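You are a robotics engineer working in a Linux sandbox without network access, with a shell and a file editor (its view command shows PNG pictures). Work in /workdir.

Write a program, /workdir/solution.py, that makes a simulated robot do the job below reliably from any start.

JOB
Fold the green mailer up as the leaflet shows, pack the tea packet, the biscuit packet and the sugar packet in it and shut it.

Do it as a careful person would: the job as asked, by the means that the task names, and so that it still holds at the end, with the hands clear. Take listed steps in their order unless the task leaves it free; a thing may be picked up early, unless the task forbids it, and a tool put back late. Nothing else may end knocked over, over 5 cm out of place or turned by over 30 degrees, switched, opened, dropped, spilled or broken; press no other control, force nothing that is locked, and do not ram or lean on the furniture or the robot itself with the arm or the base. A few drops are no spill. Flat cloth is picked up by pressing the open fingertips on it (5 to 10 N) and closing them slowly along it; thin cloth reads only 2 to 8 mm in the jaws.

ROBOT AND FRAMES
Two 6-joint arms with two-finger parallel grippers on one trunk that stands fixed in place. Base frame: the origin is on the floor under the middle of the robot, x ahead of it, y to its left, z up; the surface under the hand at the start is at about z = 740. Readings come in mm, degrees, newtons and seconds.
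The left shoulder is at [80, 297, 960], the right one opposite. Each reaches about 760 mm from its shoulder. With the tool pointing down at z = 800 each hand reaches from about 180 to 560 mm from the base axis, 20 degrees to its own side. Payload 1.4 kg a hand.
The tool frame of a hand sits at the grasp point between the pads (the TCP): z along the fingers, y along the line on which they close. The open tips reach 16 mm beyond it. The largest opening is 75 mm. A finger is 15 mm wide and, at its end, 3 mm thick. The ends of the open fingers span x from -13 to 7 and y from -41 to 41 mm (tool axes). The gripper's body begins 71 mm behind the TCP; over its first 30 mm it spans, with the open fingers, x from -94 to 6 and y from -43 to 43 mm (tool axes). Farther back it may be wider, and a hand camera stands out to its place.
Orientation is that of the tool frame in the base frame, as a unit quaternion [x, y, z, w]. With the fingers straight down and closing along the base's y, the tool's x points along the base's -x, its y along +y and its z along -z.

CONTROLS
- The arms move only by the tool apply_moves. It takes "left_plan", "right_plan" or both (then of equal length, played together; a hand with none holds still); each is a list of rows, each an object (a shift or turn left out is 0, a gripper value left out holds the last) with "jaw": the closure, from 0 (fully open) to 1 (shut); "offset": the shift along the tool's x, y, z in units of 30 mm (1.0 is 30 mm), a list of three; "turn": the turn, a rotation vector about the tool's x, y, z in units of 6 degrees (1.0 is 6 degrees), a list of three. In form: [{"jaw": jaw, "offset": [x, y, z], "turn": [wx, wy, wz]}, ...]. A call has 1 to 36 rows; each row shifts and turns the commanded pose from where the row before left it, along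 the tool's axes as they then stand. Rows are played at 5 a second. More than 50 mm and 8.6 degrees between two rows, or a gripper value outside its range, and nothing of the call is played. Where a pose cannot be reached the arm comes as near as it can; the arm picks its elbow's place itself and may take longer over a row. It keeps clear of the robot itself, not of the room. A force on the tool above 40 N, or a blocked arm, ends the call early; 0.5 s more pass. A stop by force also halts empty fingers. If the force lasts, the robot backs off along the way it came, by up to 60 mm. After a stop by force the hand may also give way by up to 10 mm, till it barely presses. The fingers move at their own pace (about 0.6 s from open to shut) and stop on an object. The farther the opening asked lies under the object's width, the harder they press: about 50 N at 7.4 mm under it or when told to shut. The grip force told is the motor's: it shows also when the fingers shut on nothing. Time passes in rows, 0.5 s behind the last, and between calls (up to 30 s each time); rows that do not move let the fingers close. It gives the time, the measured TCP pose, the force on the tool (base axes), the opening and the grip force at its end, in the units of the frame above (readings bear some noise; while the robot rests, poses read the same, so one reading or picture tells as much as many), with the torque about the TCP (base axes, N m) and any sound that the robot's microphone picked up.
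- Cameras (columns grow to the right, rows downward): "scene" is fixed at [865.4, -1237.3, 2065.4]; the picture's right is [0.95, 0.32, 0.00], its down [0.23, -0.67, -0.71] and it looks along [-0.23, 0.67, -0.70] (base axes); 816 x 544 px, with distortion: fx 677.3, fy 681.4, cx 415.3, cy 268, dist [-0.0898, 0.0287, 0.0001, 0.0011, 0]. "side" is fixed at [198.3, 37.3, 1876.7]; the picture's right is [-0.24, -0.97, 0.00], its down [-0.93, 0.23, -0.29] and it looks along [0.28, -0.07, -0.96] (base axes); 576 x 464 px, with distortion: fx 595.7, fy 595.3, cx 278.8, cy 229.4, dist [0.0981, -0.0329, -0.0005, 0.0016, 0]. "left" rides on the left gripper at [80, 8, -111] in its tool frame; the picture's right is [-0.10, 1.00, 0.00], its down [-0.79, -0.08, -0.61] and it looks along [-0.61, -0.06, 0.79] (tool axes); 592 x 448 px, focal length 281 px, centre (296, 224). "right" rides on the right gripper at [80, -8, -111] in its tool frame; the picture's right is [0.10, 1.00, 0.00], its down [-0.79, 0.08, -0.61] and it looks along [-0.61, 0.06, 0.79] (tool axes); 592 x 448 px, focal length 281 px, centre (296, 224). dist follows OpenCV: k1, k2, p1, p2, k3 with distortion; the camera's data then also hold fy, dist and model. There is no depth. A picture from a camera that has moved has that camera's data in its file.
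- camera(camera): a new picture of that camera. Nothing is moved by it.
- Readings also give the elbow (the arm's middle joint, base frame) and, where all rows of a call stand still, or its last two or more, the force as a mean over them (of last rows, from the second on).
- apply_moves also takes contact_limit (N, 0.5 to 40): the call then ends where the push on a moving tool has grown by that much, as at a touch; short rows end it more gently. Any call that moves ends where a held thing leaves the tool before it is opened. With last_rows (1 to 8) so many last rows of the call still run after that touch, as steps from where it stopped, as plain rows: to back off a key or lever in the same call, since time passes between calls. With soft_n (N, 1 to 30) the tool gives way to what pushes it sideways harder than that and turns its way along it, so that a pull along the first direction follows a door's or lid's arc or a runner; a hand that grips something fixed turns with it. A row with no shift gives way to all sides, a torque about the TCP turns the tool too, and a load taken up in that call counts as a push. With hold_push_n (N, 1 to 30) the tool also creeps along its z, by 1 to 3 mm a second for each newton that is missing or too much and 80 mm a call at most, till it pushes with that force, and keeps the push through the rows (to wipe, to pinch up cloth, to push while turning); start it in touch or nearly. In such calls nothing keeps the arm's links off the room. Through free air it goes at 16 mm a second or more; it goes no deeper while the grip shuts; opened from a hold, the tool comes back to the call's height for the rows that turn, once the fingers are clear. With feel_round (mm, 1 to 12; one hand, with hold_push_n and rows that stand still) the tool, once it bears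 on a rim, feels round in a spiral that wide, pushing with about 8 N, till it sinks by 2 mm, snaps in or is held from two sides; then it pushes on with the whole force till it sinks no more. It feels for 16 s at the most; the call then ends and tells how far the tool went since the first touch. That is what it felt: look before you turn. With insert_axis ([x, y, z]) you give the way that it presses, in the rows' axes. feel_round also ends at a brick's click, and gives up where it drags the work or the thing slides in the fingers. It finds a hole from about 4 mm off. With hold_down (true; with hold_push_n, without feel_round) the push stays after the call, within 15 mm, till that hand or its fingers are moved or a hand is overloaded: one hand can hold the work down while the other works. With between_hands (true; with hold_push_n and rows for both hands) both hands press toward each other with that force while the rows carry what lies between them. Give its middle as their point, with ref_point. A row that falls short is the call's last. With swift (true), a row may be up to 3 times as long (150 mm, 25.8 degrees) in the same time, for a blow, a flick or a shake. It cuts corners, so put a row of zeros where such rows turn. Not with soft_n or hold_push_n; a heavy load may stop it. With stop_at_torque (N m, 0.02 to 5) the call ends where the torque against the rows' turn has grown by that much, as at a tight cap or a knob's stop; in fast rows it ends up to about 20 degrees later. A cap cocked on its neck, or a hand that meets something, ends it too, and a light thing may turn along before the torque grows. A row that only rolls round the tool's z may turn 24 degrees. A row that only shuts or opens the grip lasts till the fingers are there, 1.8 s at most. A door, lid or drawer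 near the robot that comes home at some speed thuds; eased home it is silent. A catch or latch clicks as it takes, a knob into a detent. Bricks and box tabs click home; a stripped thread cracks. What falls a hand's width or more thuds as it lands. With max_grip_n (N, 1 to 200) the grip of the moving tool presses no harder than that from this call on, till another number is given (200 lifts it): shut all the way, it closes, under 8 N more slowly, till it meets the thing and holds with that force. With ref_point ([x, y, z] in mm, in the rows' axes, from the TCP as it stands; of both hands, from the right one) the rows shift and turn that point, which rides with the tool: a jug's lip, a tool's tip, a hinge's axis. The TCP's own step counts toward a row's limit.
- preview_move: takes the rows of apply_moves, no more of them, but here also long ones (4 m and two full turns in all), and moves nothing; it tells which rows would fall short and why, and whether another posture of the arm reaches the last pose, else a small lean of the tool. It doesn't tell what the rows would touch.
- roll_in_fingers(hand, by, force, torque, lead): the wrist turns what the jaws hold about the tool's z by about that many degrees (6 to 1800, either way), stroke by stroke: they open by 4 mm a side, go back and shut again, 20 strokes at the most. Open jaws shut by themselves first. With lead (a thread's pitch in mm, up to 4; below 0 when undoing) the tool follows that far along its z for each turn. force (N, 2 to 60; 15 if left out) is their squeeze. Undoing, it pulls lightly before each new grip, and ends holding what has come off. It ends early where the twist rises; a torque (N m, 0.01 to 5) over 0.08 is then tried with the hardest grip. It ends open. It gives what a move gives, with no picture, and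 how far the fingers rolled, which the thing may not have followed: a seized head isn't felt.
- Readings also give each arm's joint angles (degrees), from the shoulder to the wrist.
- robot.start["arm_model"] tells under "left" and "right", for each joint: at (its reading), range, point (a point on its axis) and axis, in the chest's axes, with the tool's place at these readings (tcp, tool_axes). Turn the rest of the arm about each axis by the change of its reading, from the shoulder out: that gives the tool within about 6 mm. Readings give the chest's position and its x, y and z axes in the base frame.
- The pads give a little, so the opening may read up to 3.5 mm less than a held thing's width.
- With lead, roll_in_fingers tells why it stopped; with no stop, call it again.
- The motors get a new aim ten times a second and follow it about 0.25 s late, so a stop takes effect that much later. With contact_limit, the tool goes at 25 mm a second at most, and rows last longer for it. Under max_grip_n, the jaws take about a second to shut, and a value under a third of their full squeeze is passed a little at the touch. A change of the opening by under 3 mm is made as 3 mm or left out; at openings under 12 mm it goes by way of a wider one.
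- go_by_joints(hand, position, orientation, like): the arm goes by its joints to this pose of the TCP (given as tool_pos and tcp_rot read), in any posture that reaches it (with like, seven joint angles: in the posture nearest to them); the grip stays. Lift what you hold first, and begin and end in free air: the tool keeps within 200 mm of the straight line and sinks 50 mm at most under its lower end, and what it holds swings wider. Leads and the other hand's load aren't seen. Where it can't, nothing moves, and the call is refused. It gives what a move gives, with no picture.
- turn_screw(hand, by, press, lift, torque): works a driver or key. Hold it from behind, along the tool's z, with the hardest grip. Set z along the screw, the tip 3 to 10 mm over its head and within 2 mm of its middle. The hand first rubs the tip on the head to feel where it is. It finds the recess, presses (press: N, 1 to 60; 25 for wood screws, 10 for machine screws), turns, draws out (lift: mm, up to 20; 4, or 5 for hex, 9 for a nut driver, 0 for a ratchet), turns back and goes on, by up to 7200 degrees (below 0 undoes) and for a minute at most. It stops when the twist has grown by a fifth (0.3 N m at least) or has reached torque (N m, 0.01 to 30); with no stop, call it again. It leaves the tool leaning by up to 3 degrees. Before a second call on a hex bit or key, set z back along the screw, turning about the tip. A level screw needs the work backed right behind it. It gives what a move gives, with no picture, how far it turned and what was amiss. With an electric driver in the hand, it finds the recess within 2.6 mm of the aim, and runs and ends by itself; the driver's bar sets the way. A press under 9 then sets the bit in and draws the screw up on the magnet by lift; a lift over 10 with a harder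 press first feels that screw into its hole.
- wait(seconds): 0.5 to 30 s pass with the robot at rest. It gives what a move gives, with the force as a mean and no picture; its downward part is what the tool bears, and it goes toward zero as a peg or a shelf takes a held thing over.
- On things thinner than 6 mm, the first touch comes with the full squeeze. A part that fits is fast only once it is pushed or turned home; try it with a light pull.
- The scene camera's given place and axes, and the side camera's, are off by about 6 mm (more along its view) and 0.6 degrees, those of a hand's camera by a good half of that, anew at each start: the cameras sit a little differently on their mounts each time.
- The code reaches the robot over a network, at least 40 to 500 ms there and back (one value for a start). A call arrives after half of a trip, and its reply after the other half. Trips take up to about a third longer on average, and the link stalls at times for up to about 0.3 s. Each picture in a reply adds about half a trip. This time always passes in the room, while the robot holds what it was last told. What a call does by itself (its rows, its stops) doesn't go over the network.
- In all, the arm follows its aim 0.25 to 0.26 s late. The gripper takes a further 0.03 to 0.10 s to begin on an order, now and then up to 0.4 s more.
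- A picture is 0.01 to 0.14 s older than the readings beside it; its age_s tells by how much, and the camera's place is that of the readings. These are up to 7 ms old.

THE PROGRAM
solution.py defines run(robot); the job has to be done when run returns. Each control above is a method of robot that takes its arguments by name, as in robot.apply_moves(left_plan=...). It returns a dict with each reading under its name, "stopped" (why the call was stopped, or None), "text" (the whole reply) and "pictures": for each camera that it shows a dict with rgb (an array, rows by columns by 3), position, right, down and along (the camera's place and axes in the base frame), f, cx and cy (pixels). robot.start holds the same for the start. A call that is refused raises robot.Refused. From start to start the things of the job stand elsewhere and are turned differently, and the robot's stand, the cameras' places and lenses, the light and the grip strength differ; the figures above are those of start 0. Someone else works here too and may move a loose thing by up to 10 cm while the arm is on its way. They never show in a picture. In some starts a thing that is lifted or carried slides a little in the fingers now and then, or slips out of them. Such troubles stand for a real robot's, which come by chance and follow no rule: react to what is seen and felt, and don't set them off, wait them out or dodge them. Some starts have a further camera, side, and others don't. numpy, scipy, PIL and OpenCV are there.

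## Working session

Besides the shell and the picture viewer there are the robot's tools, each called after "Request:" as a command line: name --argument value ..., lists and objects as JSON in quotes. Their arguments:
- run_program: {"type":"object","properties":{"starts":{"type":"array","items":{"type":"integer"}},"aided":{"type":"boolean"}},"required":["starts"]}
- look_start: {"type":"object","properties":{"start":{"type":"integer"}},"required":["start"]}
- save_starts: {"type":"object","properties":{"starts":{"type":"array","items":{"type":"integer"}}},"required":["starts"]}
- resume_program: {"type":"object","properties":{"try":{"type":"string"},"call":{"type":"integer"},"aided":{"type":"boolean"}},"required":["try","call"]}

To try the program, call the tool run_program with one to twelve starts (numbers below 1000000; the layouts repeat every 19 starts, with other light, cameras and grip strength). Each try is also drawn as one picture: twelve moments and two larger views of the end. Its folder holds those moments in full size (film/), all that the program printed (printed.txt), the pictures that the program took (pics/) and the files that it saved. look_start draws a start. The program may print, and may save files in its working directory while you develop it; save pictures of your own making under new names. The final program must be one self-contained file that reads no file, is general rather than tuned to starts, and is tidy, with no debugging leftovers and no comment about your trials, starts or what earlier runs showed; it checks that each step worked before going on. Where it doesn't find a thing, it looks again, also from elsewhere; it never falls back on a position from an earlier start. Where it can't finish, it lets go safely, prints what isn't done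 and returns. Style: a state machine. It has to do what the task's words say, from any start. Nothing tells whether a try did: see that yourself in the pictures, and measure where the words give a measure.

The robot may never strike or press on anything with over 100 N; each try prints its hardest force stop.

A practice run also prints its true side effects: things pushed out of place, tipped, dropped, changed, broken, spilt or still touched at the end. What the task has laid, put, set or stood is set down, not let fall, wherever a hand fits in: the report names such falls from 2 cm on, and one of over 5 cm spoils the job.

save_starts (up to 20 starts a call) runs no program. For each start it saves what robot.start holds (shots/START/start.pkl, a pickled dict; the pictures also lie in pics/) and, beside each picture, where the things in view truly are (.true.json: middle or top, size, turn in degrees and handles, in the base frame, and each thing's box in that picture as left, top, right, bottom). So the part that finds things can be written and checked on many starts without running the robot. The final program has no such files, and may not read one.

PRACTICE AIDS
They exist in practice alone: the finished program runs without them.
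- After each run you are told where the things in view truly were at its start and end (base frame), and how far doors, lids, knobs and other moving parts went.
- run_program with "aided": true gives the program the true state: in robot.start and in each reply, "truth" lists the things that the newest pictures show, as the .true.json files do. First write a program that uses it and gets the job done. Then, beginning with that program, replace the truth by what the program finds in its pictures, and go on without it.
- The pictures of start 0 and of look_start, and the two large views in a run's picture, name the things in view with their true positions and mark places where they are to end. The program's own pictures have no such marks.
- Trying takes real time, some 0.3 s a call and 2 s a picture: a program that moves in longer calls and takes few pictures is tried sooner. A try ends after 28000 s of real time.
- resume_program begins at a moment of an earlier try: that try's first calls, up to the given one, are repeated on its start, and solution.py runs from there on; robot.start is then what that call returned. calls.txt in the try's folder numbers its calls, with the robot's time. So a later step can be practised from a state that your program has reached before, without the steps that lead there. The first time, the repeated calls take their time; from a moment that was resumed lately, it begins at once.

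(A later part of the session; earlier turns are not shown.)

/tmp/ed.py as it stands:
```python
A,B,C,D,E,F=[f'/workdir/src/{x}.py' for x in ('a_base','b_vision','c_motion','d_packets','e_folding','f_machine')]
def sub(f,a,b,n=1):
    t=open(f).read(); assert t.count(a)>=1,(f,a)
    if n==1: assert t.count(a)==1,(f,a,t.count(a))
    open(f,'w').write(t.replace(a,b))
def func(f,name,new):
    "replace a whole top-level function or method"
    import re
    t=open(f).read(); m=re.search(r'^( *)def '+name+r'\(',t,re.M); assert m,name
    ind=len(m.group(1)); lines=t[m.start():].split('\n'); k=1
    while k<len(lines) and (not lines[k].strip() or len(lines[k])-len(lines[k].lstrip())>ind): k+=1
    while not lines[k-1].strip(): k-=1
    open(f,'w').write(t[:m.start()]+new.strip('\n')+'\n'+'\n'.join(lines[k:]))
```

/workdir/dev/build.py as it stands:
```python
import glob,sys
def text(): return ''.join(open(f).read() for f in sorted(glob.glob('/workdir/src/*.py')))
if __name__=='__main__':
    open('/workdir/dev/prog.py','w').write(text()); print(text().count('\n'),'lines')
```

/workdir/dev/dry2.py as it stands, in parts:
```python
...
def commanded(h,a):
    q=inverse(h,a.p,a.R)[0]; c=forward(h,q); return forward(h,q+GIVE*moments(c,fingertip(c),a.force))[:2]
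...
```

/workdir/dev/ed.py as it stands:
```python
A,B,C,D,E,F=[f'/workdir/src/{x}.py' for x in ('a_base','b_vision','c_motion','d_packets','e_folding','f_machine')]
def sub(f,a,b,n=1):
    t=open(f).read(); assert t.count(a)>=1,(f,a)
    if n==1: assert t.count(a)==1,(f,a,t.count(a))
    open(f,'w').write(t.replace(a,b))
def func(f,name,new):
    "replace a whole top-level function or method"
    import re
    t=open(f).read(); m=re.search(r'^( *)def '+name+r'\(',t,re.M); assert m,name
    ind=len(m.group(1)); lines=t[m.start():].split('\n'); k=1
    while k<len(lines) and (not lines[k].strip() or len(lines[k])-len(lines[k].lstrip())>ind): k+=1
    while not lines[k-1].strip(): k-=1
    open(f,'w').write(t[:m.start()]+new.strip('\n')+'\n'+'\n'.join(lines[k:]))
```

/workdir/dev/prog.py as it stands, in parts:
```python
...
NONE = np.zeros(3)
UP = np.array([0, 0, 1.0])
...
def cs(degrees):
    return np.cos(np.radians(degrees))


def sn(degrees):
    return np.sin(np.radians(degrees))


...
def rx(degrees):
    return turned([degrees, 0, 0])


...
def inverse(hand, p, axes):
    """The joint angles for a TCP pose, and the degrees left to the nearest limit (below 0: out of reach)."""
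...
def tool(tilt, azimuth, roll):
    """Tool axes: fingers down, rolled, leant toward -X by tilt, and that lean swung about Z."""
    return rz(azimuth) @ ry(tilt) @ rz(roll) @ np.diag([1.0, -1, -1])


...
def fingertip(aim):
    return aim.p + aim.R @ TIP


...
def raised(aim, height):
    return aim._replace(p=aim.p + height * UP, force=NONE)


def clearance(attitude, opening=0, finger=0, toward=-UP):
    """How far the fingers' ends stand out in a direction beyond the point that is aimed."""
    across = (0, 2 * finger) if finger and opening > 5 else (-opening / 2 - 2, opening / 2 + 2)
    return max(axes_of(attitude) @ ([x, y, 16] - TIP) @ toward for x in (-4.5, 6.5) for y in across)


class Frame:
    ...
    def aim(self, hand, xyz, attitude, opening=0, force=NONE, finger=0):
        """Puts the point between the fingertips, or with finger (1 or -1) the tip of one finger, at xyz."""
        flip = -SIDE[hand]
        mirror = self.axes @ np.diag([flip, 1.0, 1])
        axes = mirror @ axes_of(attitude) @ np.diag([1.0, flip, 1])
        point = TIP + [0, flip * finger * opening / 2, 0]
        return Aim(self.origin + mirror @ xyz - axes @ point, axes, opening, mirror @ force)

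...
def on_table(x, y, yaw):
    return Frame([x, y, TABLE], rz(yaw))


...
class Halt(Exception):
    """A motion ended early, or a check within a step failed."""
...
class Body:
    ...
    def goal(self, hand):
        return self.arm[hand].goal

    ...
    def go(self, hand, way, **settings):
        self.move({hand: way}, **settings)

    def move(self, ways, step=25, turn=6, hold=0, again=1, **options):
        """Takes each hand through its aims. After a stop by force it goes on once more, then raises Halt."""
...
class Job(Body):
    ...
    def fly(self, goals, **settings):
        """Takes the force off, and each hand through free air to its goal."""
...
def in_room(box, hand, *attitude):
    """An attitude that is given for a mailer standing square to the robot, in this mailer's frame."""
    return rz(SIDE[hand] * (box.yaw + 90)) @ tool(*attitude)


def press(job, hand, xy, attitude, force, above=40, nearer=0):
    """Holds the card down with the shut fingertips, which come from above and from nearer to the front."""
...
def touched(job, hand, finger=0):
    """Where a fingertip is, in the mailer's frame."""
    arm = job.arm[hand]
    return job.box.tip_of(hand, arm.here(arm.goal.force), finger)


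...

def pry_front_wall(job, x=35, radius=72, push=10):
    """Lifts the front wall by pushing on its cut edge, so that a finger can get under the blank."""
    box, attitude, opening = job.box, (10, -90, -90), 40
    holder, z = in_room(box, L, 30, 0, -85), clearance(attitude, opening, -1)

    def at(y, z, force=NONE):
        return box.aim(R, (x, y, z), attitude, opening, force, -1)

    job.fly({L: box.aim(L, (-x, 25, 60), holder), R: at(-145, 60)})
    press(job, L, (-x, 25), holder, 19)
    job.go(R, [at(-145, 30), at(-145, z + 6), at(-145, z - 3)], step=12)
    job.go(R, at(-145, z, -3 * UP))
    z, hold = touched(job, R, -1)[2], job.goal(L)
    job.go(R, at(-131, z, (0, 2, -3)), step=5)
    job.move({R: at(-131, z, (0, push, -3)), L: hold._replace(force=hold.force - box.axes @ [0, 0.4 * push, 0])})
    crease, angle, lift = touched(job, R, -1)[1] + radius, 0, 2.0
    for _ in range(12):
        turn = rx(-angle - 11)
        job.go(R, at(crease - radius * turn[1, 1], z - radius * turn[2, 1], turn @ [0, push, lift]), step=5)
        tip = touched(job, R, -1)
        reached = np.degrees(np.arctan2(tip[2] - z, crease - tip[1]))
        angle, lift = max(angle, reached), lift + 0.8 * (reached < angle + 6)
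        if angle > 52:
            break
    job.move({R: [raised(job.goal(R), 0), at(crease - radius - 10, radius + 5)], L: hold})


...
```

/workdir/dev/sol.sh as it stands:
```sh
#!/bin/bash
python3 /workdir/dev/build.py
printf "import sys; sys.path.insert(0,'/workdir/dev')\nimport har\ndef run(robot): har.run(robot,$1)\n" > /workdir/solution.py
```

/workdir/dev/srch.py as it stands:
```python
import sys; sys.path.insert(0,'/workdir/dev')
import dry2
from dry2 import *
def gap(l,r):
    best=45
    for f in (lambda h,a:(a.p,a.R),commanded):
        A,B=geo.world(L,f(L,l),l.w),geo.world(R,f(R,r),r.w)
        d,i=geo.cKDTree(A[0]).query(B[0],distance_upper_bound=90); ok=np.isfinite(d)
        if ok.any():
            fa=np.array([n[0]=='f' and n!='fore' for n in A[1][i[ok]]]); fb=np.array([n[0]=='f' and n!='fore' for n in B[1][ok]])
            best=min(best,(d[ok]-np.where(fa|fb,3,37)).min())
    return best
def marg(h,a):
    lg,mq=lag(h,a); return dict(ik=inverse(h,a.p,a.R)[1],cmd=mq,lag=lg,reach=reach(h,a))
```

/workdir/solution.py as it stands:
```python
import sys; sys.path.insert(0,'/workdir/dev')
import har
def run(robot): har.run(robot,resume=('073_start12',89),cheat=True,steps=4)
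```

```bash
cd /workdir; cut -c1-200 $(ls -d runs/* | tail -1)/log.txt | sed -e 's/<[a-z_]*:[0-9]*//' | head -90
```

```text
STATE back_wall call 89 t 131 clock 16:46:16
   90 pry_front_wall:1259  l at[-34 24 60] e[1 -1 0] F[4 -2 0] w0 r at[35 -126 64] e[0 -1 0] F[0 -3 0] w41 | 
   91 press:1218  l at[-33 24 41] e[2 -1 -4] F[-1 1 1] w0 | 
   92 press:1219  l at[-35 25 5] e[0 0 2] F[2 0 3] w0 | 
   93 press:1220  l at[-37 26 6] e[-2 1 1] F[0 3 20] w0 | 
   94 pry_front_wall:1261  r at[35 -125 7] e[0 0 6] F[1 -1 7] w41 | 
   95 pry_front_wall:1262  r at[34 -125 8] e[-1 1 3] F[1 1 10] w40 | 
   96 pry_front_wall:1264  r at[34 -125 6] e[-1 -13 -1] F[1 -7 4] w41 | 
   97 pry_front_wall:1265  r at[39 -50 38] e[4 61 30] F[1 0 -2] w41 l at[-38 25 7] e[-3 0 2] F[2 7 21] w0 | 
   98 pry_front_wall:1269  r at[40 7 55] e[5 55 34] F[0 -5 1] w41 | 
   99 pry_front_wall:1275  r at[35 -59 84] e[0 1 4] F[0 -1 -2] w41 l at[-37 27 6] e[-2 2 1] F[3 -1 19] w0 | 
STATE back_wall call 99 t 155 clock 16:46:53
   100 views_from:1002  l at[168 7 204] e[0 2 4] F[-2 1 1] w0 r at[134 -229 199] e[1 -2 -1] F[2 2 0] w0 | 
  LOOK 0.5s 102 conf 0.91 box (424.0, 52.0, 741.0, -52.0, 0) err [-5.9  1. ] -0.2 | 
   103 pry_front_wall:1259  l at[-33 24 55] e[2 -1 -5] F[4 -3 0] w0 r at[36 -125 63] e[1 1 -1] F[1 -3 0] w40 | 
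   104 press:1218  l at[-35 23 43] e[0 -2 -3] F[0 1 2] w0 | 
   105 press:1219  l at[-34 27 5] e[1 2 2] F[2 -1 3] w0 | 
   106 press:1220  l at[-36 26 6] e[-1 1 1] F[-1 1 19] w0 | 
   107 pry_front_wall:1261  r at[34 -125 8] e[-1 0 6] F[2 -1 11] w40 | 
   108 pry_front_wall:1262  r at[36 -125 7] e[1 0 3] F[0 0 11] w40 | 
   109 pry_front_wall:1264  r at[35 -125 6] e[0 -14 -1] F[2 -5 7] w40 | 
   110 pry_front_wall:1265  r at[40 -48 39] e[5 63 31] F[1 0 -1] w40 l at[-37 25 7] e[-2 0 1] F[1 6 19] w0 | 
   111 pry_front_wall:1269  r at[39 9 56] e[4 55 35] F[0 -4 0] w40 | 
   112 pry_front_wall:1275  r at[34 -56 83] e[-1 2 3] F[1 1 -1] w40 l at[-36 27 6] e[-1 2 1] F[2 -1 19] w0 | 
STATE back_wall call 112 t 180 clock 16:47:39
   113 views_from:1002  l at[168 5 204] e[-1 -1 4] F[-1 1 1] w0 r at[131 -229 200] e[-1 -3 0] F[0 2 0] w0 | 
  LOOK 0.4s 115 conf 0.91 box (424.0, 52.0, 741.0, -52.0, 0) err [-5.6  1.2] -0.1 | 
   116 pry_front_wall:1259  l at[-35 23 57] e[0 -2 -3] F[4 -3 0] w0 r at[36 -126 62] e[1 -1 -1] F[-1 -4 1] w40 | 
   117 press:1218  l at[-34 25 44] e[1 0 -1] F[0 0 2] w0 | 
   118 press:1219  l at[-35 23 5] e[0 -2 2] F[1 0 3] w0 | 
   119 press:1220  l at[-36 28 6] e[-1 3 1] F[-1 1 18] w0 | 
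   120 pry_front_wall:1261  r at[35 -125 8] e[0 0 6] F[1 -3 9] w40 | 
   121 pry_front_wall:1262  r at[35 -125 8] e[0 0 3] F[2 -1 10] w40 | 
   122 pry_front_wall:1264  r at[35 -125 7] e[0 -14 -1] F[1 -7 7] w40 | 
   123 pry_front_wall:1265  r at[41 -50 37] e[6 61 29] F[1 1 -2] w40 l at[-38 24 7] e[-3 -1 2] F[2 6 19] w0 | 
   124 pry_front_wall:1269  r at[39 6 56] e[4 55 34] F[0 -3 1] w40 | 
   125 pry_front_wall:1275  r at[36 -59 85] e[1 0 5] F[0 1 -2] w40 l at[-37 28 6] e[-2 3 1] F[3 -1 20] w0 | 
STATE back_wall call 125 t 205 clock 16:48:24
   126 views_from:1002  l at[169 6 202] e[1 -1 2] F[-1 2 2] w0 r at[132 -230 199] e[0 -3 -1] F[1 1 1] w0 | 
  LOOK 0.4s 128 conf 0.91 box (425.0, 52.0, 741.0, -52.0, 0) err [-6.6  1.1] -0.2 | 
   129 pry_front_wall:1259  l at[-33 24 56] e[2 -1 -4] F[3 -2 0] w0 r at[35 -125 62] e[0 1 -1] F[-1 -4 0] w40 | 
   130 press:1218  l at[-34 27 44] e[1 2 -1] F[0 0 1] w0 | 
   131 press:1219  l at[-35 24 6] e[0 -1 3] F[2 0 3] w0 | 
   132 press:1220  l at[-36 28 6] e[-1 3 1] F[-2 1 20] w0 | 
   133 pry_front_wall:1261  r at[35 -126 8] e[0 0 6] F[1 -2 10] w40 | 
   134 pry_front_wall:1262  r at[36 -125 7] e[1 0 3] F[1 0 8] w40 | 
   135 pry_front_wall:1264  r at[34 -126 7] e[-1 -14 -1] F[1 -6 6] w40 | 
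   136 pry_front_wall:1265  r at[38 -51 39] e[3 60 32] F[1 1 -1] w40 l at[-37 24 6] e[-2 -1 1] F[2 6 19] w0 | 
   137 pry_front_wall:1269  r at[37 5 55] e[2 54 34] F[0 -5 0] w40 | 
   138 pry_front_wall:1275  r at[34 -59 85] e[-1 1 4] F[-1 -1 0] w40 l at[-37 28 6] e[-2 3 1] F[2 -1 20] w0 | 
   139 views_from:1002  l at[170 4 202] e[1 -2 2] F[-4 2 1] w0 r at[132 -231 199] e[0 -4 -1] F[2 2 1] w0 | 
  LOOK 0.4s 141 conf 0.90 box (424.0, 51.0, 741.0, -52.0, 0) err [-5.7  1.4] -0.2 | 
END 141 t 235 16:49:18 {'find the flat mailer': 1, 'put the tea packet aside': 1, 'put the biscuit packet aside': 1, 'put the sugar packet aside': 1, 'move the blank into place': 2, 'lift the front ed
```

```bash
cd /workdir; grep "pry_ear" runs/073_start12/log.txt | head -8 | cut -c1-160 | sed -e 's/<[a-z_]*:[0-9]*//'; cat > /tmp/e4.py <<'EOF'
from ed import *
sub(E,"""    job.go(R, at(-145, z, -3 * UP))
    z, hold = touched(job, R, -1)[2], job.goal(L)
    job.go(R, at(-131, z, (0, 2, -3)), step=5)
    job.move({R: at(-131, z, (0, push, -3)), L: hold._replace(force=hold.force - box.axes @ [0, 0.4 * push, 0])})
    crease, angle, lift = touched(job, R, -1)[1] + radius, 0, 2.0
""","""    job.go(R, at(-145, z, -5 * UP))
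    z, hold = touched(job, R, -1)[2], job.goal(L)
    job.move({R: [at(-131, z, (0, force, -7)) for force in (3, 6, 9, 12)],
              L: hold._replace(force=hold.force - box.axes @ [0, 0.4 * push, 0])}, step=5, hold=1)
    crease, angle, lift = touched(job, R, -1)[1] + radius, 0, 2.0
    if abs(crease + 59) > 11:
        raise Halt('the finger missed the edge of the blank')
    job.go(R, [at(crease - radius, z, (0, push, -force)) for force in (5, 3, 1)])
""")
sub(E,"x=35, radius=72, push=10","x=35, radius=72, push=11")
EOF
cd /tmp; python3 e4.py; cd /workdir; dev/sol.sh "resume=('073_start12',89),cheat=True,steps=2"
```

```text
   90 pry_ear:1259  l at[55 -91 59] e[0 1 -1] F[2 -1 0] w0 r at[134 -93 62] e[-2 -1 -1] F[0 -5 0] w40 | 
   91 press:1218  l at[56 -91 43] e[1 1 -3] F[0 0 2] w0 | 
   92 press:1219  l at[55 -91 8] e[0 1 4] F[0 2 5] w0 | 
   93 press:1220  l at[53 -90 8] e[-2 2 2] F[0 1 24] w0 | 
   94 pry_ear:1261  r at[137 -93 5] e[1 -1 4] F[-1 0 6] w40 | 
   95 pry_ear:1262  r at[134 -92 6] e[-2 0 2] F[-2 -5 3] w40 | 
   96 pry_ear:1264  r at[130 -91 7] e[6 1 0] F[5 4 2] w40 | 
   97 pry_ear:1265  r at[121 -91 7] e[-3 1 1] F[13 0 -1] w41 l at[53 -90 9] e[-2 2 3] F[4 0 20] w0 | 
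1857 lines
```

Request:
resume_program --try "073_start12" --call 89 --aided true

```text
start 12: the program ran to its end; ended at 192 s after 38 calls; force stops 1, the hardest at 40 N; side effects: none; picture: runs/079_start12/film.png
truly, at the start (base frame, mm): green mailer middle [408.0, 50.0, 741.0], turned -90.0 degrees; tea packet middle [303.0, 476.0, 748.0], turned 45.0 degrees; green mailer inside top [412.0, 50.0, 743.0], turned -90.0 degrees; biscuit packet middle [433.0, 354.0, 748.0], turned -27.0 degrees; sugar packet middle [297.0, -202.0, 748.0], turned -116.0 degrees; green mailer right front ear middle [314.0, -67.0, 741.0], turned to -0.0 degrees (shut 90.0, open 0.0); green mailer front wall middle [313.0, 49.0, 741.0], turned to -0.0 degrees (shut 90.0, open 0.0); green mailer right outer wall middle [408.0, -80.0, 741.0], turned to -0.0 degrees (shut 90.0, open 0.0); green mailer left inner wall middle [407.0, 259.0, 741.0], turned to 0.0 degrees (shut 90.0, open 0.0); green mailer right wall top middle [408.0, -120.0, 741.0], turned to 0.0 degrees (shut 90.0, open 0.0); green mailer left wall top middle [407.0, 220.0, 741.0], turned to 0.0 degrees (shut 90.0, open 0.0); green mailer left front ear middle [313.0, 166.0, 741.0], turned to -0.0 degrees (shut 90.0, open 0.0); green mailer right inner wall middle [408.0, -159.0, 741.0], turned to 0.0 degrees (shut 90.0, open 0.0); green mailer left outer wall middle [407.0, 180.0, 741.0], turned to -0.0 degrees (shut 90.0, open 0.0); green mailer right back ear middle [502.0, -66.0, 741.0], turned to 0.0 degrees (shut 90.0, open 0.0); green mailer back wall middle [503.0, 50.0, 741.0], turned to -0.0 degrees (shut 90.0, open 0.0)
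truly, at the end (base frame, mm): green mailer middle [424.0, 57.0, 741.0], turned -52.0 degrees; tea packet middle [393.0, 449.0, 748.0], turned 1.0 degrees; green mailer inside top [427.0, 59.0, 743.0], turned -52.0 degrees; biscuit packet middle [512.0, 446.0, 748.0], turned 1.0 degrees; sugar packet middle [392.0, -413.0, 748.0], turned -180.0 degrees; green mailer left wall top middle [320.0, 191.0, 742.0], turned to -0.0 degrees (shut 90.0, open 0.0); green mailer left inner wall middle [296.0, 222.0, 742.0], turned to 0.0 degrees (shut 90.0, open 0.0); green mailer left outer wall middle [344.0, 159.0, 742.0], turned to 0.0 degrees (shut 90.0, open 0.0); green mailer left front ear middle [278.0, 91.0, 742.0], turned to 0.2 degrees (shut 90.0, open 0.0); green mailer left back ear middle [427.0, 206.0, 742.0], turned to 0.2 degrees (shut 90.0, open 0.0); green mailer right front ear middle [420.0, -93.0, 742.0], turned to 0.1 degrees (shut 90.0, open 0.0); green mailer front wall middle [348.0, -2.0, 742.0], turned to 0.3 degrees (shut 90.0, open 0.0); green mailer back wall middle [499.0, 115.0, 742.0], turned to 0.0 degrees (shut 90.0, open 0.0); green mailer left lid wing middle [507.0, 259.0, 742.0], turned to 0.1 degrees (shut 90.0, open 0.0); green mailer right outer wall middle [503.0, -46.0, 742.0], turned to 0.1 degrees (shut 90.0, open 0.0); green mailer right wall top middle [528.0, -78.0, 742.0], turned to 0.0 degrees (shut 90.0, open 0.0)
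truly, parts that move: green mailer right front ear turns from 90 (shut) to 0 (open) degrees: -0 at the start, -0 to 0.1 on the way, 0.1 at the end; green mailer front wall turns from 90 (shut) to 0 (open) degrees: -0 at the start, -0 to 1.2 on the way, 0.3 at the end; green mailer right outer wall turns from 90 (shut) to 0 (open) degrees: -0 at the start, -0 to 0.1 on the way, 0.1 at the end; green mailer left inner wall turns from 90 (shut) to 0 (open) degrees: 0 at the start, 0 to 0 on the way, 0 at the end; green mailer right wall top turns from 90 (shut) to 0 (open) degrees: 0 at the start, 0 to 0.1 on the way, 0 at the end; green mailer left wall top turns from 90 (shut) to 0 (open) degrees: 0 at the start, 0 to 0 on the way, -0 at the end; green mailer left front ear turns from 90 (shut) to 0 (open) degrees: -0 at the start, -0 to 0.2 on the way, 0.2 at the end; green mailer right inner wall turns from 90 (shut) to 0 (open) degrees: 0 at the start, 0 to 0 on the way, -0 at the end
```

```bash
cd /workdir; cat > dev/lg.sh <<'EOF'
#!/bin/bash
# lg.sh [run] [first line] [last line]
d=$(ls -d /workdir/runs/${1:-}* | tail -1); sed -n "${2:-1},${3:-200}p" $d/log.txt | grep -v "${X:-views_from\|press:.*F.[-0-9]* [-0-9]* [-]*[0-9]\] w0 | $}" | sed -e 's/<[a-z_]*:[0-9]*//' -e 's/^ *//' | cut -c1-${W:-190}
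EOF
chmod +x dev/lg.sh; dev/lg.sh
```

```text
STATE back_wall call 89 t 131 clock 16:51:08
90 pry_front_wall:1259  l at[-32 24 59] e[3 -1 -1] F[4 -2 1] w0 r at[35 -127 63] e[0 -2 -1] F[0 -3 1] w41 | 
93 press:1220  l at[-37 26 6] e[-2 1 1] F[-1 3 20] w0 | 
94 pry_front_wall:1261  r at[35 -126 7] e[0 -1 5] F[1 -1 10] w41 | 
95 pry_front_wall:1262  r at[34 -125 8] e[-1 0 3] F[2 0 11] w40 | 
96 pry_front_wall:1264  r at[37 -117 8] e[2 -6 0] F[0 -13 -2] w41 l at[-36 24 6] e[-1 -1 1] F[1 8 19] w0 | 
! 97 stopped in row 5 (right hand): the arm was blocked (hand on something outside); the commanded pose is now the measured one
99 pry_front_wall:1269  r at[37 -112 10] e[0 0 0] F[1 0 -1] w41 | 
back_wall: stopped in row 5 (right hand): the arm was blocked (hand on something outside); the commanded pose is now the measured one
102 back_off:1834  l at[-40 21 13] e[-5 -4 7] F[0 0 2] w25 r at[37 -109 11] e[1 3 1] F[0 0 0] w66 | box(424,54,741,-52,0)
103 back_off:1835  l at[-11 44 60] e[0 0 3] F[-3 2 -1] w25 r at[36 -125 69] e[0 -2 0] F[1 0 -1] w66 | 
STATE back_wall call 103 t 157 clock 16:51:52
LOOK 0.4s 106 conf 0.90 box (424.0, 54.0, 741.0, -52.0, 0) err [-5.8  1.6] -0.2 | 
107 pry_front_wall:1259  l at[-34 23 56] e[1 -2 -4] F[5 -3 1] w0 r at[34 -126 62] e[-1 0 -2] F[0 -2 0] w40 | 
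110 press:1220  l at[-37 28 7] e[-2 3 2] F[-1 0 20] w0 | 
! 111 stopped in row 8 (right hand): the force on the tool passed its limit at 40 N (the readings are from after the stop); the commanded pose is now the measured one
114 pry_front_wall:1261  l at[-38 25 6] e[-3 0 1] F[-1 3 19] w0 | 
115 pry_front_wall:1261  r at[35 -125 7] e[0 1 5] F[1 -1 8] w40 | 
115 pry_front_wall:1261  r at[35 -125 7] e[0 1 5] F[1 -1 8] w40 | 
116 pry_front_wall:1262  r at[35 -124 8] e[0 1 3] F[1 -1 11] w40 | 
117 pry_front_wall:1264  r at[37 -116 9] e[2 -5 2] F[0 -10 -1] w41 l at[-37 24 5] e[-2 -1 0] F[0 9 20] w0 | 
! 118 stopped in row 5 (right hand): the arm was blocked (hand on something outside); the commanded pose is now the measured one
120 pry_front_wall:1269  r at[36 -112 9] e[0 0 0] F[-1 0 -2] w40 | 
back_wall: stopped in row 5 (right hand): the arm was blocked (hand on something outside); the commanded pose is now the measured one
123 back_off:1834  l at[-41 20 13] e[-5 -4 7] F[0 0 1] w25 r at[37 -107 11] e[0 4 2] F[1 0 0] w65 | box(424,56,741,-52,0)
124 back_off:1835  l at[-12 42 61] e[0 -2 4] F[-1 1 -1] w25 r at[36 -123 70] e[0 -1 1] F[0 -1 -2] w65 | 
LOOK 0.4s 127 conf 0.90 box (424.0, 57.0, 741.0, -52.0, 0) err [-6.1  0.9] -0.2 | 
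END 127 t 192 16:52:59 {'find the flat mailer': 1, 'put the tea packet aside': 1, 'put the biscuit packet aside': 1, 'put the sugar packet aside': 1, 'move the blank into place': 2, 'lift th
```

```bash
cd /workdir; cat > /tmp/s2.py <<'EOF'
import sys; sys.path.insert(0,'/workdir/dev')
from srch import *
for yaw in (-47,-70,-90,-105,-120):
  for c in ((415,50),(420,100),(450,100),(450,40)):
    box=on_table(*c,yaw)
    rs=[box.aim(R,(35,-59-72*cs(a),3+72*sn(a)),(10,-90,-90),40,rx(-a)@[0,11,4],-1) for a in (0,20,40,60)]
    m=[marg(R,a) for a in rs]; a=rs[0]; cp=commanded(R,a._replace(force=box.axes@[0,11,0])); d=(cp[0]+cp[1]@TIP-fingertip(a))@box.axes
    print(yaw,c,'lag',[round(x['lag']) for x in m],'ik',round(min(x['ik'] for x in m)),'reach',round(min(x['reach'] for x in m)),'deflect',d)
EOF
python3 /tmp/s2.py
```

```text
-47 (415, 50) lag [-20, -5, 20, 60] ik 37 reach 139 deflect [ 7. 65. 36.]
-47 (420, 100) lag [-24, -7, 20, 60] ik 32 reach 106 deflect [ 5. 64. 38.]
-47 (450, 100) lag [-25, -6, 23, 62] ik 35 reach 83 deflect [ 5. 62. 39.]
-47 (450, 40) lag [-19, -3, 22, 61] ik 41 reach 115 deflect [ 8. 62. 36.]
-70 (415, 50) lag [-21, -6, 18, 54] ik 6 reach 164 deflect [-5. 66. 36.]
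-70 (420, 100) lag [-23, -7, 33, 54] ik 1 reach 128 deflect [-4. 64. 36.]
-70 (450, 100) lag [-26, -8, 34, 54] ik 4 reach 107 deflect [-2. 64. 37.]
-70 (450, 40) lag [-24, -8, 17, 55] ik 11 reach 144 deflect [-2. 66. 37.]
-90 (415, 50) lag [-5, 8, 37, 53] ik -23 reach 163 deflect [-8. 55. 25.]
-90 (420, 100) lag [-8, 7, 36, 47] ik -27 reach 123 deflect [-4. 56. 24.]
-90 (450, 100) lag [-13, 3, 34, 45] ik -24 reach 105 deflect [-3. 58. 26.]
-90 (450, 40) lag [-11, 3, 36, 52] ik -18 reach 147 deflect [-7. 58. 28.]
-105 (415, 50) lag [10, 21, 40, 46] ik -44 reach 148 deflect [-2. 49. 14.]
-105 (420, 100) lag [5, 16, 34, 37] ik -48 reach 105 deflect [ 1. 53. 13.]
-105 (450, 100) lag [-1, 11, 31, 35] ik -44 reach 89 deflect [ 1. 55. 15.]
-105 (450, 40) lag [3, 15, 38, 45] ik -39 reach 134 deflect [-3. 51. 17.]
-120 (415, 50) lag [20, 29, 30, 34] ik -61 reach 122 deflect [ 5. 50.  5.]
-120 (420, 100) lag [14, 21, 21, 25] ik -61 reach 78 deflect [ 5. 55.  3.]
-120 (450, 100) lag [7, 19, 19, 23] ik -62 reach 63 deflect [ 5. 58.  5.]
-120 (450, 40) lag [14, 22, 31, 33] ik -58 reach 111 deflect [ 3. 51.  7.]
```

```bash
cd /tmp; cat > e5.py <<'EOF'
from ed import *
func(E,'pry_front_wall','''
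def pry_front_wall(job, x=35, radius=72, push=11):
    """Lifts the front wall by pushing on its cut edge, so that a finger can get under the blank."""
    box, attitude, opening = job.box, (10, -90, -90), 40
    holder, z = in_room(box, L, 30, 0, -85), clearance(attitude, opening, -1)

    def at(y, z, force=NONE):
        return box.aim(R, (x, y, z), attitude, opening, force, -1)

    def lifted(angle, lift):
        return at(crease - radius * cs(angle), z + radius * sn(angle), rx(-angle) @ [0, push, lift])

    job.fly({L: box.aim(L, (-x, 25, 60), holder), R: at(-145, 60)})
    press(job, L, (-x, 25), holder, 19)
    job.go(R, [at(-145, z + height) for height in (12, 8, 4, 0)] + [at(-145, z, -4 * UP)], step=15)
    z, hold = touched(job, R, -1)[2], job.goal(L)
    job.move({R: [at(-131, z, (0, force, -7)) for force in (3, 6, 9, 11)],
              L: hold._replace(force=hold.force - box.axes @ [0, 0.4 * push, 0])}, step=5, hold=1)
    crease = touched(job, R, -1)[1] + radius
    if abs(crease + 59) > 12:
        raise Halt('the finger missed the edge of the blank')
    job.go(R, [lifted(0, -4), lifted(0, -1), lifted(2, 2)] + [lifted(angle, 3) for angle in (10, 20, 30, 40, 50)], step=6)
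    for angle in (56, 62, 68):
        tip = touched(job, R, -1)
        if np.degrees(np.arctan2(tip[2] - z, crease - tip[1])) < 52:
            job.go(R, lifted(angle, 3), step=6)
    job.move({R: [raised(job.goal(R), 0), at(crease - radius - 10, radius + 5)], L: hold})
''')
EOF
python3 e5.py; cd /workdir; dev/sol.sh "resume=('073_start12',89),cheat=True,steps=4"
```

```text
1855 lines
```

Request:
resume_program --try "073_start12" --call 89 --aided true

```text
start 12: the program ran to its end; ended at 237 s after 47 calls; force stops 0; side effects: none; picture: runs/080_start12/film.png
truly, at the start (base frame, mm): green mailer middle [408.0, 50.0, 741.0], turned -90.0 degrees; tea packet middle [303.0, 476.0, 748.0], turned 45.0 degrees; green mailer inside top [412.0, 50.0, 743.0], turned -90.0 degrees; biscuit packet middle [433.0, 354.0, 748.0], turned -27.0 degrees; sugar packet middle [297.0, -202.0, 748.0], turned -116.0 degrees; green mailer right front ear middle [314.0, -67.0, 741.0], turned to -0.0 degrees (shut 90.0, open 0.0); green mailer front wall middle [313.0, 49.0, 741.0], turned to -0.0 degrees (shut 90.0, open 0.0); green mailer right outer wall middle [408.0, -80.0, 741.0], turned to -0.0 degrees (shut 90.0, open 0.0); green mailer left inner wall middle [407.0, 259.0, 741.0], turned to 0.0 degrees (shut 90.0, open 0.0); green mailer right wall top middle [408.0, -120.0, 741.0], turned to 0.0 degrees (shut 90.0, open 0.0); green mailer left wall top middle [407.0, 220.0, 741.0], turned to 0.0 degrees (shut 90.0, open 0.0); green mailer left front ear middle [313.0, 166.0, 741.0], turned to -0.0 degrees (shut 90.0, open 0.0); green mailer right inner wall middle [408.0, -159.0, 741.0], turned to 0.0 degrees (shut 90.0, open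 0.0); green mailer left outer wall middle [407.0, 180.0, 741.0], turned to -0.0 degrees (shut 90.0, open 0.0); green mailer right back ear middle [502.0, -66.0, 741.0], turned to 0.0 degrees (shut 90.0, open 0.0); green mailer back wall middle [503.0, 50.0, 741.0], turned to -0.0 degrees (shut 90.0, open 0.0)
truly, at the end (base frame, mm): green mailer middle [424.0, 50.0, 741.0], turned -52.0 degrees; tea packet middle [393.0, 449.0, 748.0], turned 1.0 degrees; green mailer inside top [427.0, 53.0, 743.0], turned -52.0 degrees; biscuit packet middle [512.0, 446.0, 748.0], turned 1.0 degrees; sugar packet middle [392.0, -413.0, 748.0], turned -180.0 degrees; green mailer left wall top middle [320.0, 184.0, 742.0], turned to 0.0 degrees (shut 90.0, open 0.0); green mailer left inner wall middle [296.0, 215.0, 742.0], turned to 0.0 degrees (shut 90.0, open 0.0); green mailer left outer wall middle [344.0, 153.0, 742.0], turned to 0.1 degrees (shut 90.0, open 0.0); green mailer left front ear middle [281.0, 86.0, 756.0], turned to 0.2 degrees (shut 90.0, open 0.0); green mailer left back ear middle [427.0, 200.0, 742.0], turned to 0.3 degrees (shut 90.0, open 0.0); green mailer right front ear middle [424.0, -97.0, 756.0], turned to 0.1 degrees (shut 90.0, open 0.0); green mailer front wall middle [352.0, -6.0, 757.0], turned to 24.9 degrees (shut 90.0, open 0.0); green mailer left lid wing middle [507.0, 253.0, 742.0], turned to 0.1 degrees (shut 90.0, open 0.0); green mailer back wall middle [500.0, 109.0, 742.0], turned to 0.0 degrees (shut 90.0, open 0.0); green mailer right outer wall middle [504.0, -52.0, 742.0], turned to 0.0 degrees (shut 90.0, open 0.0); green mailer right wall top middle [528.0, -84.0, 742.0], turned to 0.0 degrees (shut 90.0, open 0.0)
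truly, parts that move: green mailer right front ear turns from 90 (shut) to 0 (open) degrees: -0 at the start, -0 to 0.1 on the way, 0.1 at the end; green mailer front wall turns from 90 (shut) to 0 (open) degrees: -0 at the start, -0 to 50.2 on the way, 24.9 at the end; green mailer right outer wall turns from 90 (shut) to 0 (open) degrees: -0 at the start, -0 to 0.1 on the way, 0 at the end; green mailer left inner wall turns from 90 (shut) to 0 (open) degrees: 0 at the start, 0 to 0 on the way, 0 at the end; green mailer right wall top turns from 90 (shut) to 0 (open) degrees: 0 at the start, 0 to 0.1 on the way, 0 at the end; green mailer left wall top turns from 90 (shut) to 0 (open) degrees: 0 at the start, 0 to 0 on the way, 0 at the end; green mailer left front ear turns from 90 (shut) to 0 (open) degrees: -0 at the start, -0 to 0.2 on the way, 0.2 at the end; green mailer right inner wall turns from 90 (shut) to 0 (open) degrees: 0 at the start, 0 to 0 on the way, -0 at the end
```

```bash
cd /workdir; dev/lg.sh
```

```text
STATE back_wall call 89 t 131 clock 16:54:52
90 pry_front_wall:1262  l at[-34 24 60] e[1 -1 0] F[4 -2 1] w0 r at[35 -126 64] e[0 -1 0] F[0 -3 1] w41 | 
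93 press:1220  l at[-37 27 6] e[-2 2 1] F[-2 2 20] w0 | 
94 pry_front_wall:1264  r at[36 -126 7] e[1 0 3] F[0 -1 9] w40 | 
95 pry_front_wall:1266  r at[38 -115 9] e[3 -4 2] F[1 -10 -1] w41 l at[-37 25 6] e[-2 0 1] F[1 8 19] w0 | 
96 pry_front_wall:1271  r at[40 -55 72] e[5 35 10] F[1 -4 0] w41 | 
97 pry_front_wall:1276  r at[35 -125 82] e[0 1 1] F[-1 4 -1] w41 l at[-38 28 7] e[-3 3 2] F[3 -1 19] w0 | 
STATE back_wall call 97 t 154 clock 16:55:32
LOOK 0.5s 100 conf 0.91 box (424.0, 51.0, 741.0, -52.0, 0) err [-5.6  1.6] -0.2 | 
101 pry_front_wall:1262  l at[-34 25 56] e[1 0 -4] F[3 -2 1] w0 r at[35 -124 63] e[0 1 0] F[1 -2 1] w40 | 
104 press:1220  l at[-37 26 6] e[-2 1 1] F[-1 1 19] w0 | 
105 pry_front_wall:1264  r at[35 -125 8] e[0 0 3] F[1 -1 9] w40 | 
106 pry_front_wall:1266  r at[37 -115 9] e[2 -4 2] F[1 -10 0] w41 l at[-37 25 7] e[-2 0 2] F[1 7 20] w0 | 
107 pry_front_wall:1271  r at[40 -55 73] e[5 35 10] F[1 -4 0] w40 | fron=2
108 pry_front_wall:1276  r at[35 -124 81] e[0 2 0] F[0 3 0] w40 l at[-37 28 6] e[-2 3 1] F[2 -1 19] w0 | 
STATE back_wall call 108 t 178 clock 16:56:07
LOOK 0.5s 111 conf 0.90 box (424.0, 51.0, 741.0, -52.0, 0) err [-5.9  1.6] -0.1 | 
112 pry_front_wall:1262  l at[-35 24 56] e[0 -1 -4] F[5 -2 0] w0 r at[35 -125 64] e[0 0 0] F[0 -3 0] w40 | 
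115 press:1220  l at[-37 28 6] e[-2 3 1] F[-1 1 20] w0 | 
116 pry_front_wall:1264  r at[35 -124 8] e[0 1 3] F[0 -1 9] w40 | 
117 pry_front_wall:1266  r at[37 -115 10] e[2 -4 2] F[1 -11 0] w41 l at[-38 25 6] e[-3 0 1] F[0 7 19] w0 | 
118 pry_front_wall:1271  r at[40 -54 74] e[5 36 11] F[-1 -3 1] w40 | fron=4
119 pry_front_wall:1276  r at[35 -123 83] e[0 3 3] F[-1 3 -1] w40 l at[-38 28 6] e[-3 3 1] F[2 -2 18] w0 | 
STATE back_wall call 119 t 203 clock 16:56:44
LOOK 0.4s 122 conf 0.90 box (424.0, 51.0, 741.0, -52.0, 0) err [-5.5  1.1] -0.1 | 
123 pry_front_wall:1262  l at[-33 24 55] e[2 -1 -5] F[3 -3 0] w0 r at[35 -124 63] e[0 1 -1] F[0 -3 0] w40 | 
125 press:1219  l at[-36 25 5] e[-1 0 2] F[2 0 2] w0 | box(424,50,741,-52,0)
126 press:1220  l at[-37 28 6] e[-2 3 1] F[-1 1 20] w0 | 
127 pry_front_wall:1264  r at[36 -125 7] e[1 0 3] F[0 1 8] w40 | 
128 pry_front_wall:1266  r at[37 -115 9] e[2 -4 1] F[0 -10 0] w40 l at[-38 25 6] e[-3 0 1] F[1 7 20] w0 | 
129 pry_front_wall:1271  r at[37 -90 59] e[2 0 -4] F[0 -8 0] w40 | fron=50
130 pry_front_wall:1275  r at[37 -89 59] e[2 -5 -8] F[0 -8 0] w40 | 
131 pry_front_wall:1275  r at[37 -88 59] e[2 -11 -12] F[0 -9 0] w40 | 
132 pry_front_wall:1275  r at[37 -88 58] e[2 -18 -16] F[0 -8 1] w40 | 
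133 pry_front_wall:1276  r at[35 -126 81] e[0 0 0] F[-1 3 -1] w40 l at[-37 28 6] e[-2 3 1] F[1 0 19] w0 | fron=25
LOOK 0.4s 136 conf 0.90 box (424.0, 50.0, 741.0, -52.0, 0) err [-5.4  2. ] -0.0 | fron=25
END 136 t 237 16:57:45 {'find the flat mailer': 1, 'put the tea packet aside': 1, 'put the biscuit packet aside': 1, 'put the sugar packet aside': 1, 'move the blank into place': 2, 'lift th
```

```bash
cd /workdir; cat > solution.py <<'EOF'
import sys; sys.path.insert(0,'/workdir/dev')
import har
from har import *
def test(job):
    box=job.box; x=35; radius=72; opening=40
    holder=in_room(box, L, 30, 0, -85)
    job.fly({L: box.aim(L, (-x, 25, 60), holder), R: box.aim(R,(x,-145,60),(10,-90,-90),40,NONE,-1)})
    press(job, L, (-x, 25), holder, 25); hold=job.goal(L)
    for tilt,push,down in ((10,11,7),(10,11,11),(10,16,11),(0,16,11),(20,16,11),(0,11,11)):
      res=[]
      for k in range(3):
        attitude=(tilt,-90,-90); z=clearance(attitude, opening, -1)
        at=lambda y,z,force=NONE: box.aim(R, (x, y, z), attitude, opening, force, -1)
        lifted=lambda angle,lift: at(crease - radius * cs(angle), z + radius * sn(angle), rx(-angle) @ [0, push, lift])
        job.go(R,[raised(job.goal(R),0),at(-145,z+22)])
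        job.go(R, [at(-145, z + height) for height in (12, 8, 4, 0)] + [at(-145, z, -4 * UP)], step=15)
        z=touched(job, R, -1)[2]
        job.move({R: [at(-131, z, (0, force, -down)) for force in (3, 6, 9, 11)], L: hold._replace(force=hold.force - box.axes @ [0, 0.4 * push, 0])}, step=5, hold=1)
        t=touched(job, R, -1); crease=t[1]+radius; F=np.array(job.robot.last['right_force'])@box.axes
        job.go(R,[lifted(0,-down),lifted(0,-4),lifted(0,-1)]+[lifted(a,2.5) for a in (2,5,8,11,14,14,14)]+[lifted(8,0),lifted(3,-3),at(t[1],z,(0,8,-5))],step=6)
        e=touched(job,R,-1); res.append(f'[y{t[1]:.0f} dz{t[2]-z:.1f} Fz{F[2]:.0f} -> dy{e[1]-t[1]:.0f} z{e[2]-z:.0f} f{job.robot.ang["front"]:.0f}]')
        job.move({R:[raised(job.goal(R),0),at(-145,z+22)],L:hold})
      print('RES',tilt,push,down,*res)
P.test=test
def run(robot): har.run(robot,resume=('073_start12',89),first='test',cheat=True)
EOF
```

```text
(no output)
```

Request:
resume_program --try "073_start12" --call 89 --aided true

```text
start 12: the program ran to its end; ended at 373 s after 100 calls; force stops 2, the hardest at 40 N; side effects: tp box is still touched; picture: runs/081_start12/film.png
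truly, at the start (base frame, mm): green mailer middle [408.0, 50.0, 741.0], turned -90.0 degrees; tea packet middle [303.0, 476.0, 748.0], turned 45.0 degrees; green mailer inside top [412.0, 50.0, 743.0], turned -90.0 degrees; biscuit packet middle [433.0, 354.0, 748.0], turned -27.0 degrees; sugar packet middle [297.0, -202.0, 748.0], turned -116.0 degrees; green mailer right front ear middle [314.0, -67.0, 741.0], turned to -0.0 degrees (shut 90.0, open 0.0); green mailer front wall middle [313.0, 49.0, 741.0], turned to -0.0 degrees (shut 90.0, open 0.0); green mailer right outer wall middle [408.0, -80.0, 741.0], turned to -0.0 degrees (shut 90.0, open 0.0); green mailer left inner wall middle [407.0, 259.0, 741.0], turned to 0.0 degrees (shut 90.0, open 0.0); green mailer right wall top middle [408.0, -120.0, 741.0], turned to 0.0 degrees (shut 90.0, open 0.0); green mailer left wall top middle [407.0, 220.0, 741.0], turned to 0.0 degrees (shut 90.0, open 0.0); green mailer left front ear middle [313.0, 166.0, 741.0], turned to -0.0 degrees (shut 90.0, open 0.0); green mailer right inner wall middle [408.0, -159.0, 741.0], turned to 0.0 degrees (shut 90.0, open 0.0); green mailer left outer wall middle [407.0, 180.0, 741.0], turned to -0.0 degrees (shut 90.0, open 0.0); green mailer right back ear middle [502.0, -66.0, 741.0], turned to 0.0 degrees (shut 90.0, open 0.0); green mailer back wall middle [503.0, 50.0, 741.0], turned to -0.0 degrees (shut 90.0, open 0.0)
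truly, at the end (base frame, mm): green mailer middle [424.0, 49.0, 741.0], turned -52.0 degrees; tea packet middle [393.0, 449.0, 748.0], turned 1.0 degrees; green mailer inside top [427.0, 52.0, 743.0], turned -52.0 degrees; biscuit packet middle [512.0, 446.0, 748.0], turned 1.0 degrees; sugar packet middle [392.0, -413.0, 748.0], turned -180.0 degrees; green mailer front wall middle [349.0, -9.0, 748.0], turned to 10.3 degrees (shut 90.0, open 0.0); green mailer back wall middle [499.0, 108.0, 742.0], turned to 0.0 degrees (shut 90.0, open 0.0); green mailer right front ear middle [421.0, -100.0, 748.0], turned to 0.1 degrees (shut 90.0, open 0.0); green mailer right outer wall middle [504.0, -53.0, 742.0], turned to 0.5 degrees (shut 90.0, open 0.0); green mailer right back ear middle [569.0, 16.0, 742.0], turned to 0.2 degrees (shut 90.0, open 0.0); green mailer right wall top middle [528.0, -84.0, 742.0], turned to -0.1 degrees (shut 90.0, open 0.0); green mailer left front ear middle [278.0, 84.0, 748.0], turned to 0.6 degrees (shut 90.0, open 0.0); green mailer left back ear middle [426.0, 199.0, 742.0], turned to 0.3 degrees (shut 90.0, open 0.0); green mailer lid middle [573.0, 166.0, 742.0], turned to -0.1 degrees (shut 90.0, open 0.0); green mailer left outer wall middle [344.0, 152.0, 742.0], turned to 0.3 degrees (shut 90.0, open 0.0); green mailer right lid wing middle [640.0, 80.0, 742.0], turned to 0.1 degrees (shut 90.0, open 0.0)
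truly, parts that move: green mailer right front ear turns from 90 (shut) to 0 (open) degrees: -0 at the start, -0 to 0.1 on the way, 0.1 at the end; green mailer front wall turns from 90 (shut) to 0 (open) degrees: -0 at the start, -0 to 48.2 on the way, 10.3 at the end; green mailer right outer wall turns from 90 (shut) to 0 (open) degrees: -0 at the start, -0 to 0.5 on the way, 0.5 at the end; green mailer left inner wall turns from 90 (shut) to 0 (open) degrees: 0 at the start, 0 to 0 on the way, 0 at the end; green mailer right wall top turns from 90 (shut) to 0 (open) degrees: 0 at the start, -0.1 to 0.1 on the way, -0.1 at the end; green mailer left wall top turns from 90 (shut) to 0 (open) degrees: 0 at the start, 0 to 0 on the way, 0 at the end; green mailer left front ear turns from 90 (shut) to 0 (open) degrees: -0 at the start, -0 to 0.6 on the way, 0.6 at the end; green mailer right inner wall turns from 90 (shut) to 0 (open) degrees: 0 at the start, -0.1 to 0 on the way, -0.1 at the end
```

```bash
cd /workdir; grep "RES\|^    !\|^[a-zA-Z]" $(ls -d runs/* | tail -1)/log.txt | cut -c1-200
```

```text
STATE test call 89 t 131 clock 16:59:29
RES 10 11 7 [y-135 dz1.8 Fz-1 -> dy44 z10 f1] [y-135 dz2.1 Fz-0 -> dy42 z9 f1] [y-135 dz2.0 Fz1 -> dy45 z10 f0]
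RES 10 11 11 [y-135 dz1.2 Fz1 -> dy-1 z-1 f0] [y-135 dz1.4 Fz1 -> dy44 z10 f0] [y-135 dz1.7 Fz2 -> dy45 z10 f0]
RES 10 16 11 [y-135 dz2.1 Fz2 -> dy31 z8 f1] [y-136 dz0.9 Fz1 -> dy-1 z0 f1] [y-135 dz2.1 Fz2 -> dy-1 z0 f3]
RES 0 16 11 [y-137 dz3.2 Fz3 -> dy-0 z3 f4] [y-136 dz2.9 Fz2 -> dy-1 z2 f4] [y-136 dz3.3 Fz3 -> dy37 z3 f6]
    ! 166 stopped in row 9 (left hand): the force on the tool passed its limit at 40 N (the readings are from after the stop); the commanded pose is now the measured one
RES 20 16 11 [y-133 dz1.0 Fz3 -> dy23 z7 f34] [y-108 dz10.0 Fz2 -> dy16 z2 f47] [y-105 dz7.6 Fz0 -> dy15 z2 f48]
    ! 186 stopped in row 6 (left hand): the force on the tool passed its limit at 40 N (the readings are from after the stop); the commanded pose is now the measured one
RES 0 11 11 [y-136 dz2.6 Fz2 -> dy-1 z0 f2] [y-135 dz3.4 Fz3 -> dy-1 z1 f2] [y-70 dz11.8 Fz1 -> dy65 z33 f10]
END 189 t 373 17:06:51 {'find the flat mailer': 1, 'put the tea packet aside': 1, 'put the biscuit packet aside': 1, 'put the sugar packet aside': 1, 'move the blank into place': 2}
```

```bash
cd /workdir; cat > /tmp/s3.py <<'EOF'
import sys; sys.path.insert(0,'/workdir/dev')
from srch import *
for c in ((415,50,-47),(430,50,-47),(400,50,-47),(405,50,-52)):
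  box=on_table(*c)
  for back in (0,8,15):
    att=rx(back)@tool(10,0,-90)
    rs=[box.aim(R,(156,-92,z),att,40,NONE,-1) for z in (3,60)]+[box.aim(R,(90+54*cs(a),-92,3+54*sn(a)),att,40,ry(-a)@[-12,0,1],-1) for a in (0,30,60)]
    m=[marg(R,a) for a in rs]
    print(c,back,{k:round(min(x[k] for x in m)) for k in m[0]},inverse(R,rs[1].p,rs[1].R)[0])
EOF
python3 /tmp/s3.py; grep -B3 -A3 "passed its limit\|out of reach" runs/073_start4/log.txt | grep -A6 pry_ear | cut -c1-170 | head -20; grep CAL -A1 runs/073_start4/log.txt | cut -c1-220
```

```text
(415, 50, -47) 0 {'ik': 22, 'cmd': 22, 'lag': 29, 'reach': 46} [ 24.  54.  62.  66.  81. -19.]
(415, 50, -47) 8 {'ik': 35, 'cmd': 35, 'lag': 27, 'reach': 78} [ 23.  46.  78.  53.  78. -20.]
(415, 50, -47) 15 {'ik': 47, 'cmd': 47, 'lag': 26, 'reach': 107} [ 22.  39.  89.  41.  75. -21.]
(430, 50, -47) 0 {'ik': 18, 'cmd': 18, 'lag': 27, 'reach': 32} [ 23.  59.  54.  70.  81. -20.]
(430, 50, -47) 8 {'ik': 32, 'cmd': 32, 'lag': 26, 'reach': 64} [ 22.  49.  72.  56.  78. -21.]
(430, 50, -47) 15 {'ik': 44, 'cmd': 44, 'lag': 24, 'reach': 93} [ 21.  42.  84.  44.  75. -22.]
(400, 50, -47) 0 {'ik': 25, 'cmd': 25, 'lag': 30, 'reach': 59} [ 25.  51.  69.  63.  80. -18.]
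(400, 50, -47) 8 {'ik': 38, 'cmd': 38, 'lag': 29, 'reach': 92} [ 24.  43.  83.  50.  78. -19.]
(400, 50, -47) 15 {'ik': 49, 'cmd': 49, 'lag': 29, 'reach': 120} [ 23.  37.  94.  39.  75. -20.]
(405, 50, -52) 0 {'ik': 28, 'cmd': 28, 'lag': 33, 'reach': 71} [ 25.  48.  74.  60.  80. -14.]
(405, 50, -52) 8 {'ik': 41, 'cmd': 41, 'lag': 32, 'reach': 104} [ 24.  40.  88.  47.  78. -14.]
(405, 50, -52) 15 {'ik': 52, 'cmd': 52, 'lag': 32, 'reach': 134} [ 23.  34.  98.  36.  76. -15.]
   191 press:1218<pry_ear:1260  l at[58 -92 44] e[3 0 -2] F[0 0 2] w0 | 
   192 press:1219<pry_ear:1260  l at[56 -93 8] e[1 -1 4] F[2 1 5] w0 | 
   193 press:1220<pry_ear:1260  l at[54 -90 9] e[-1 2 3] F[1 0 25] w0 | 
    ! 194 stopped in row 7 (right hand): the force on the tool passed its limit at 40 N (the readings are from after the stop); the commanded pose is now the measured one
   197 pry_ear:1261<ear_as_handle:1711  l at[54 -92 9] e[-1 0 3] F[2 0 27] w0 | 
   198 pry_ear:1261<ear_as_handle:1711  r at[135 -96 6] e[-1 -4 4] F[-2 -6 6] w40 | 
   198 pry_ear:1261<ear_as_handle:1711  r at[135 -96 6] e[-1 -4 4] F[-2 -6 6] w40 | 
  CAL 12 conf 0.85 box (470.0, 54.0, 741.0, -46.0, 0) err [-1.5 -2.7] 0.1 | 
   errors [ 0.6 -0.5 -0.5 -1.2  1.5  2.4 -6.6 -2.3  2.5  5.8  0.4 -0.7 -0.1 -0.5  0.1] [  0.3  -1.4  -0.1  -4.   -0.3  -2.2 -15.4  -4.8   1.6  -0.1   0.    0.5   0.5  -0.5   0.3]
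--
  CAL 174 conf 0.85 box (431.0, 59.0, 741.0, -45.0, 0) err [-1.1 -4.8] 0.0 | 
   errors [ 0.3 -0.6 -0.  -1.6  1.6  2.  -7.3 -5.8  3.6  4.9 -0.1 -0.6 -0.2 -0.3 -0.2] [ -0.1  -0.7  -0.1  -5.1   0.   -2.6 -19.9  -2.1   3.6  -1.5  -1.6   0.8  -0.1  -0.1   0.3]
```

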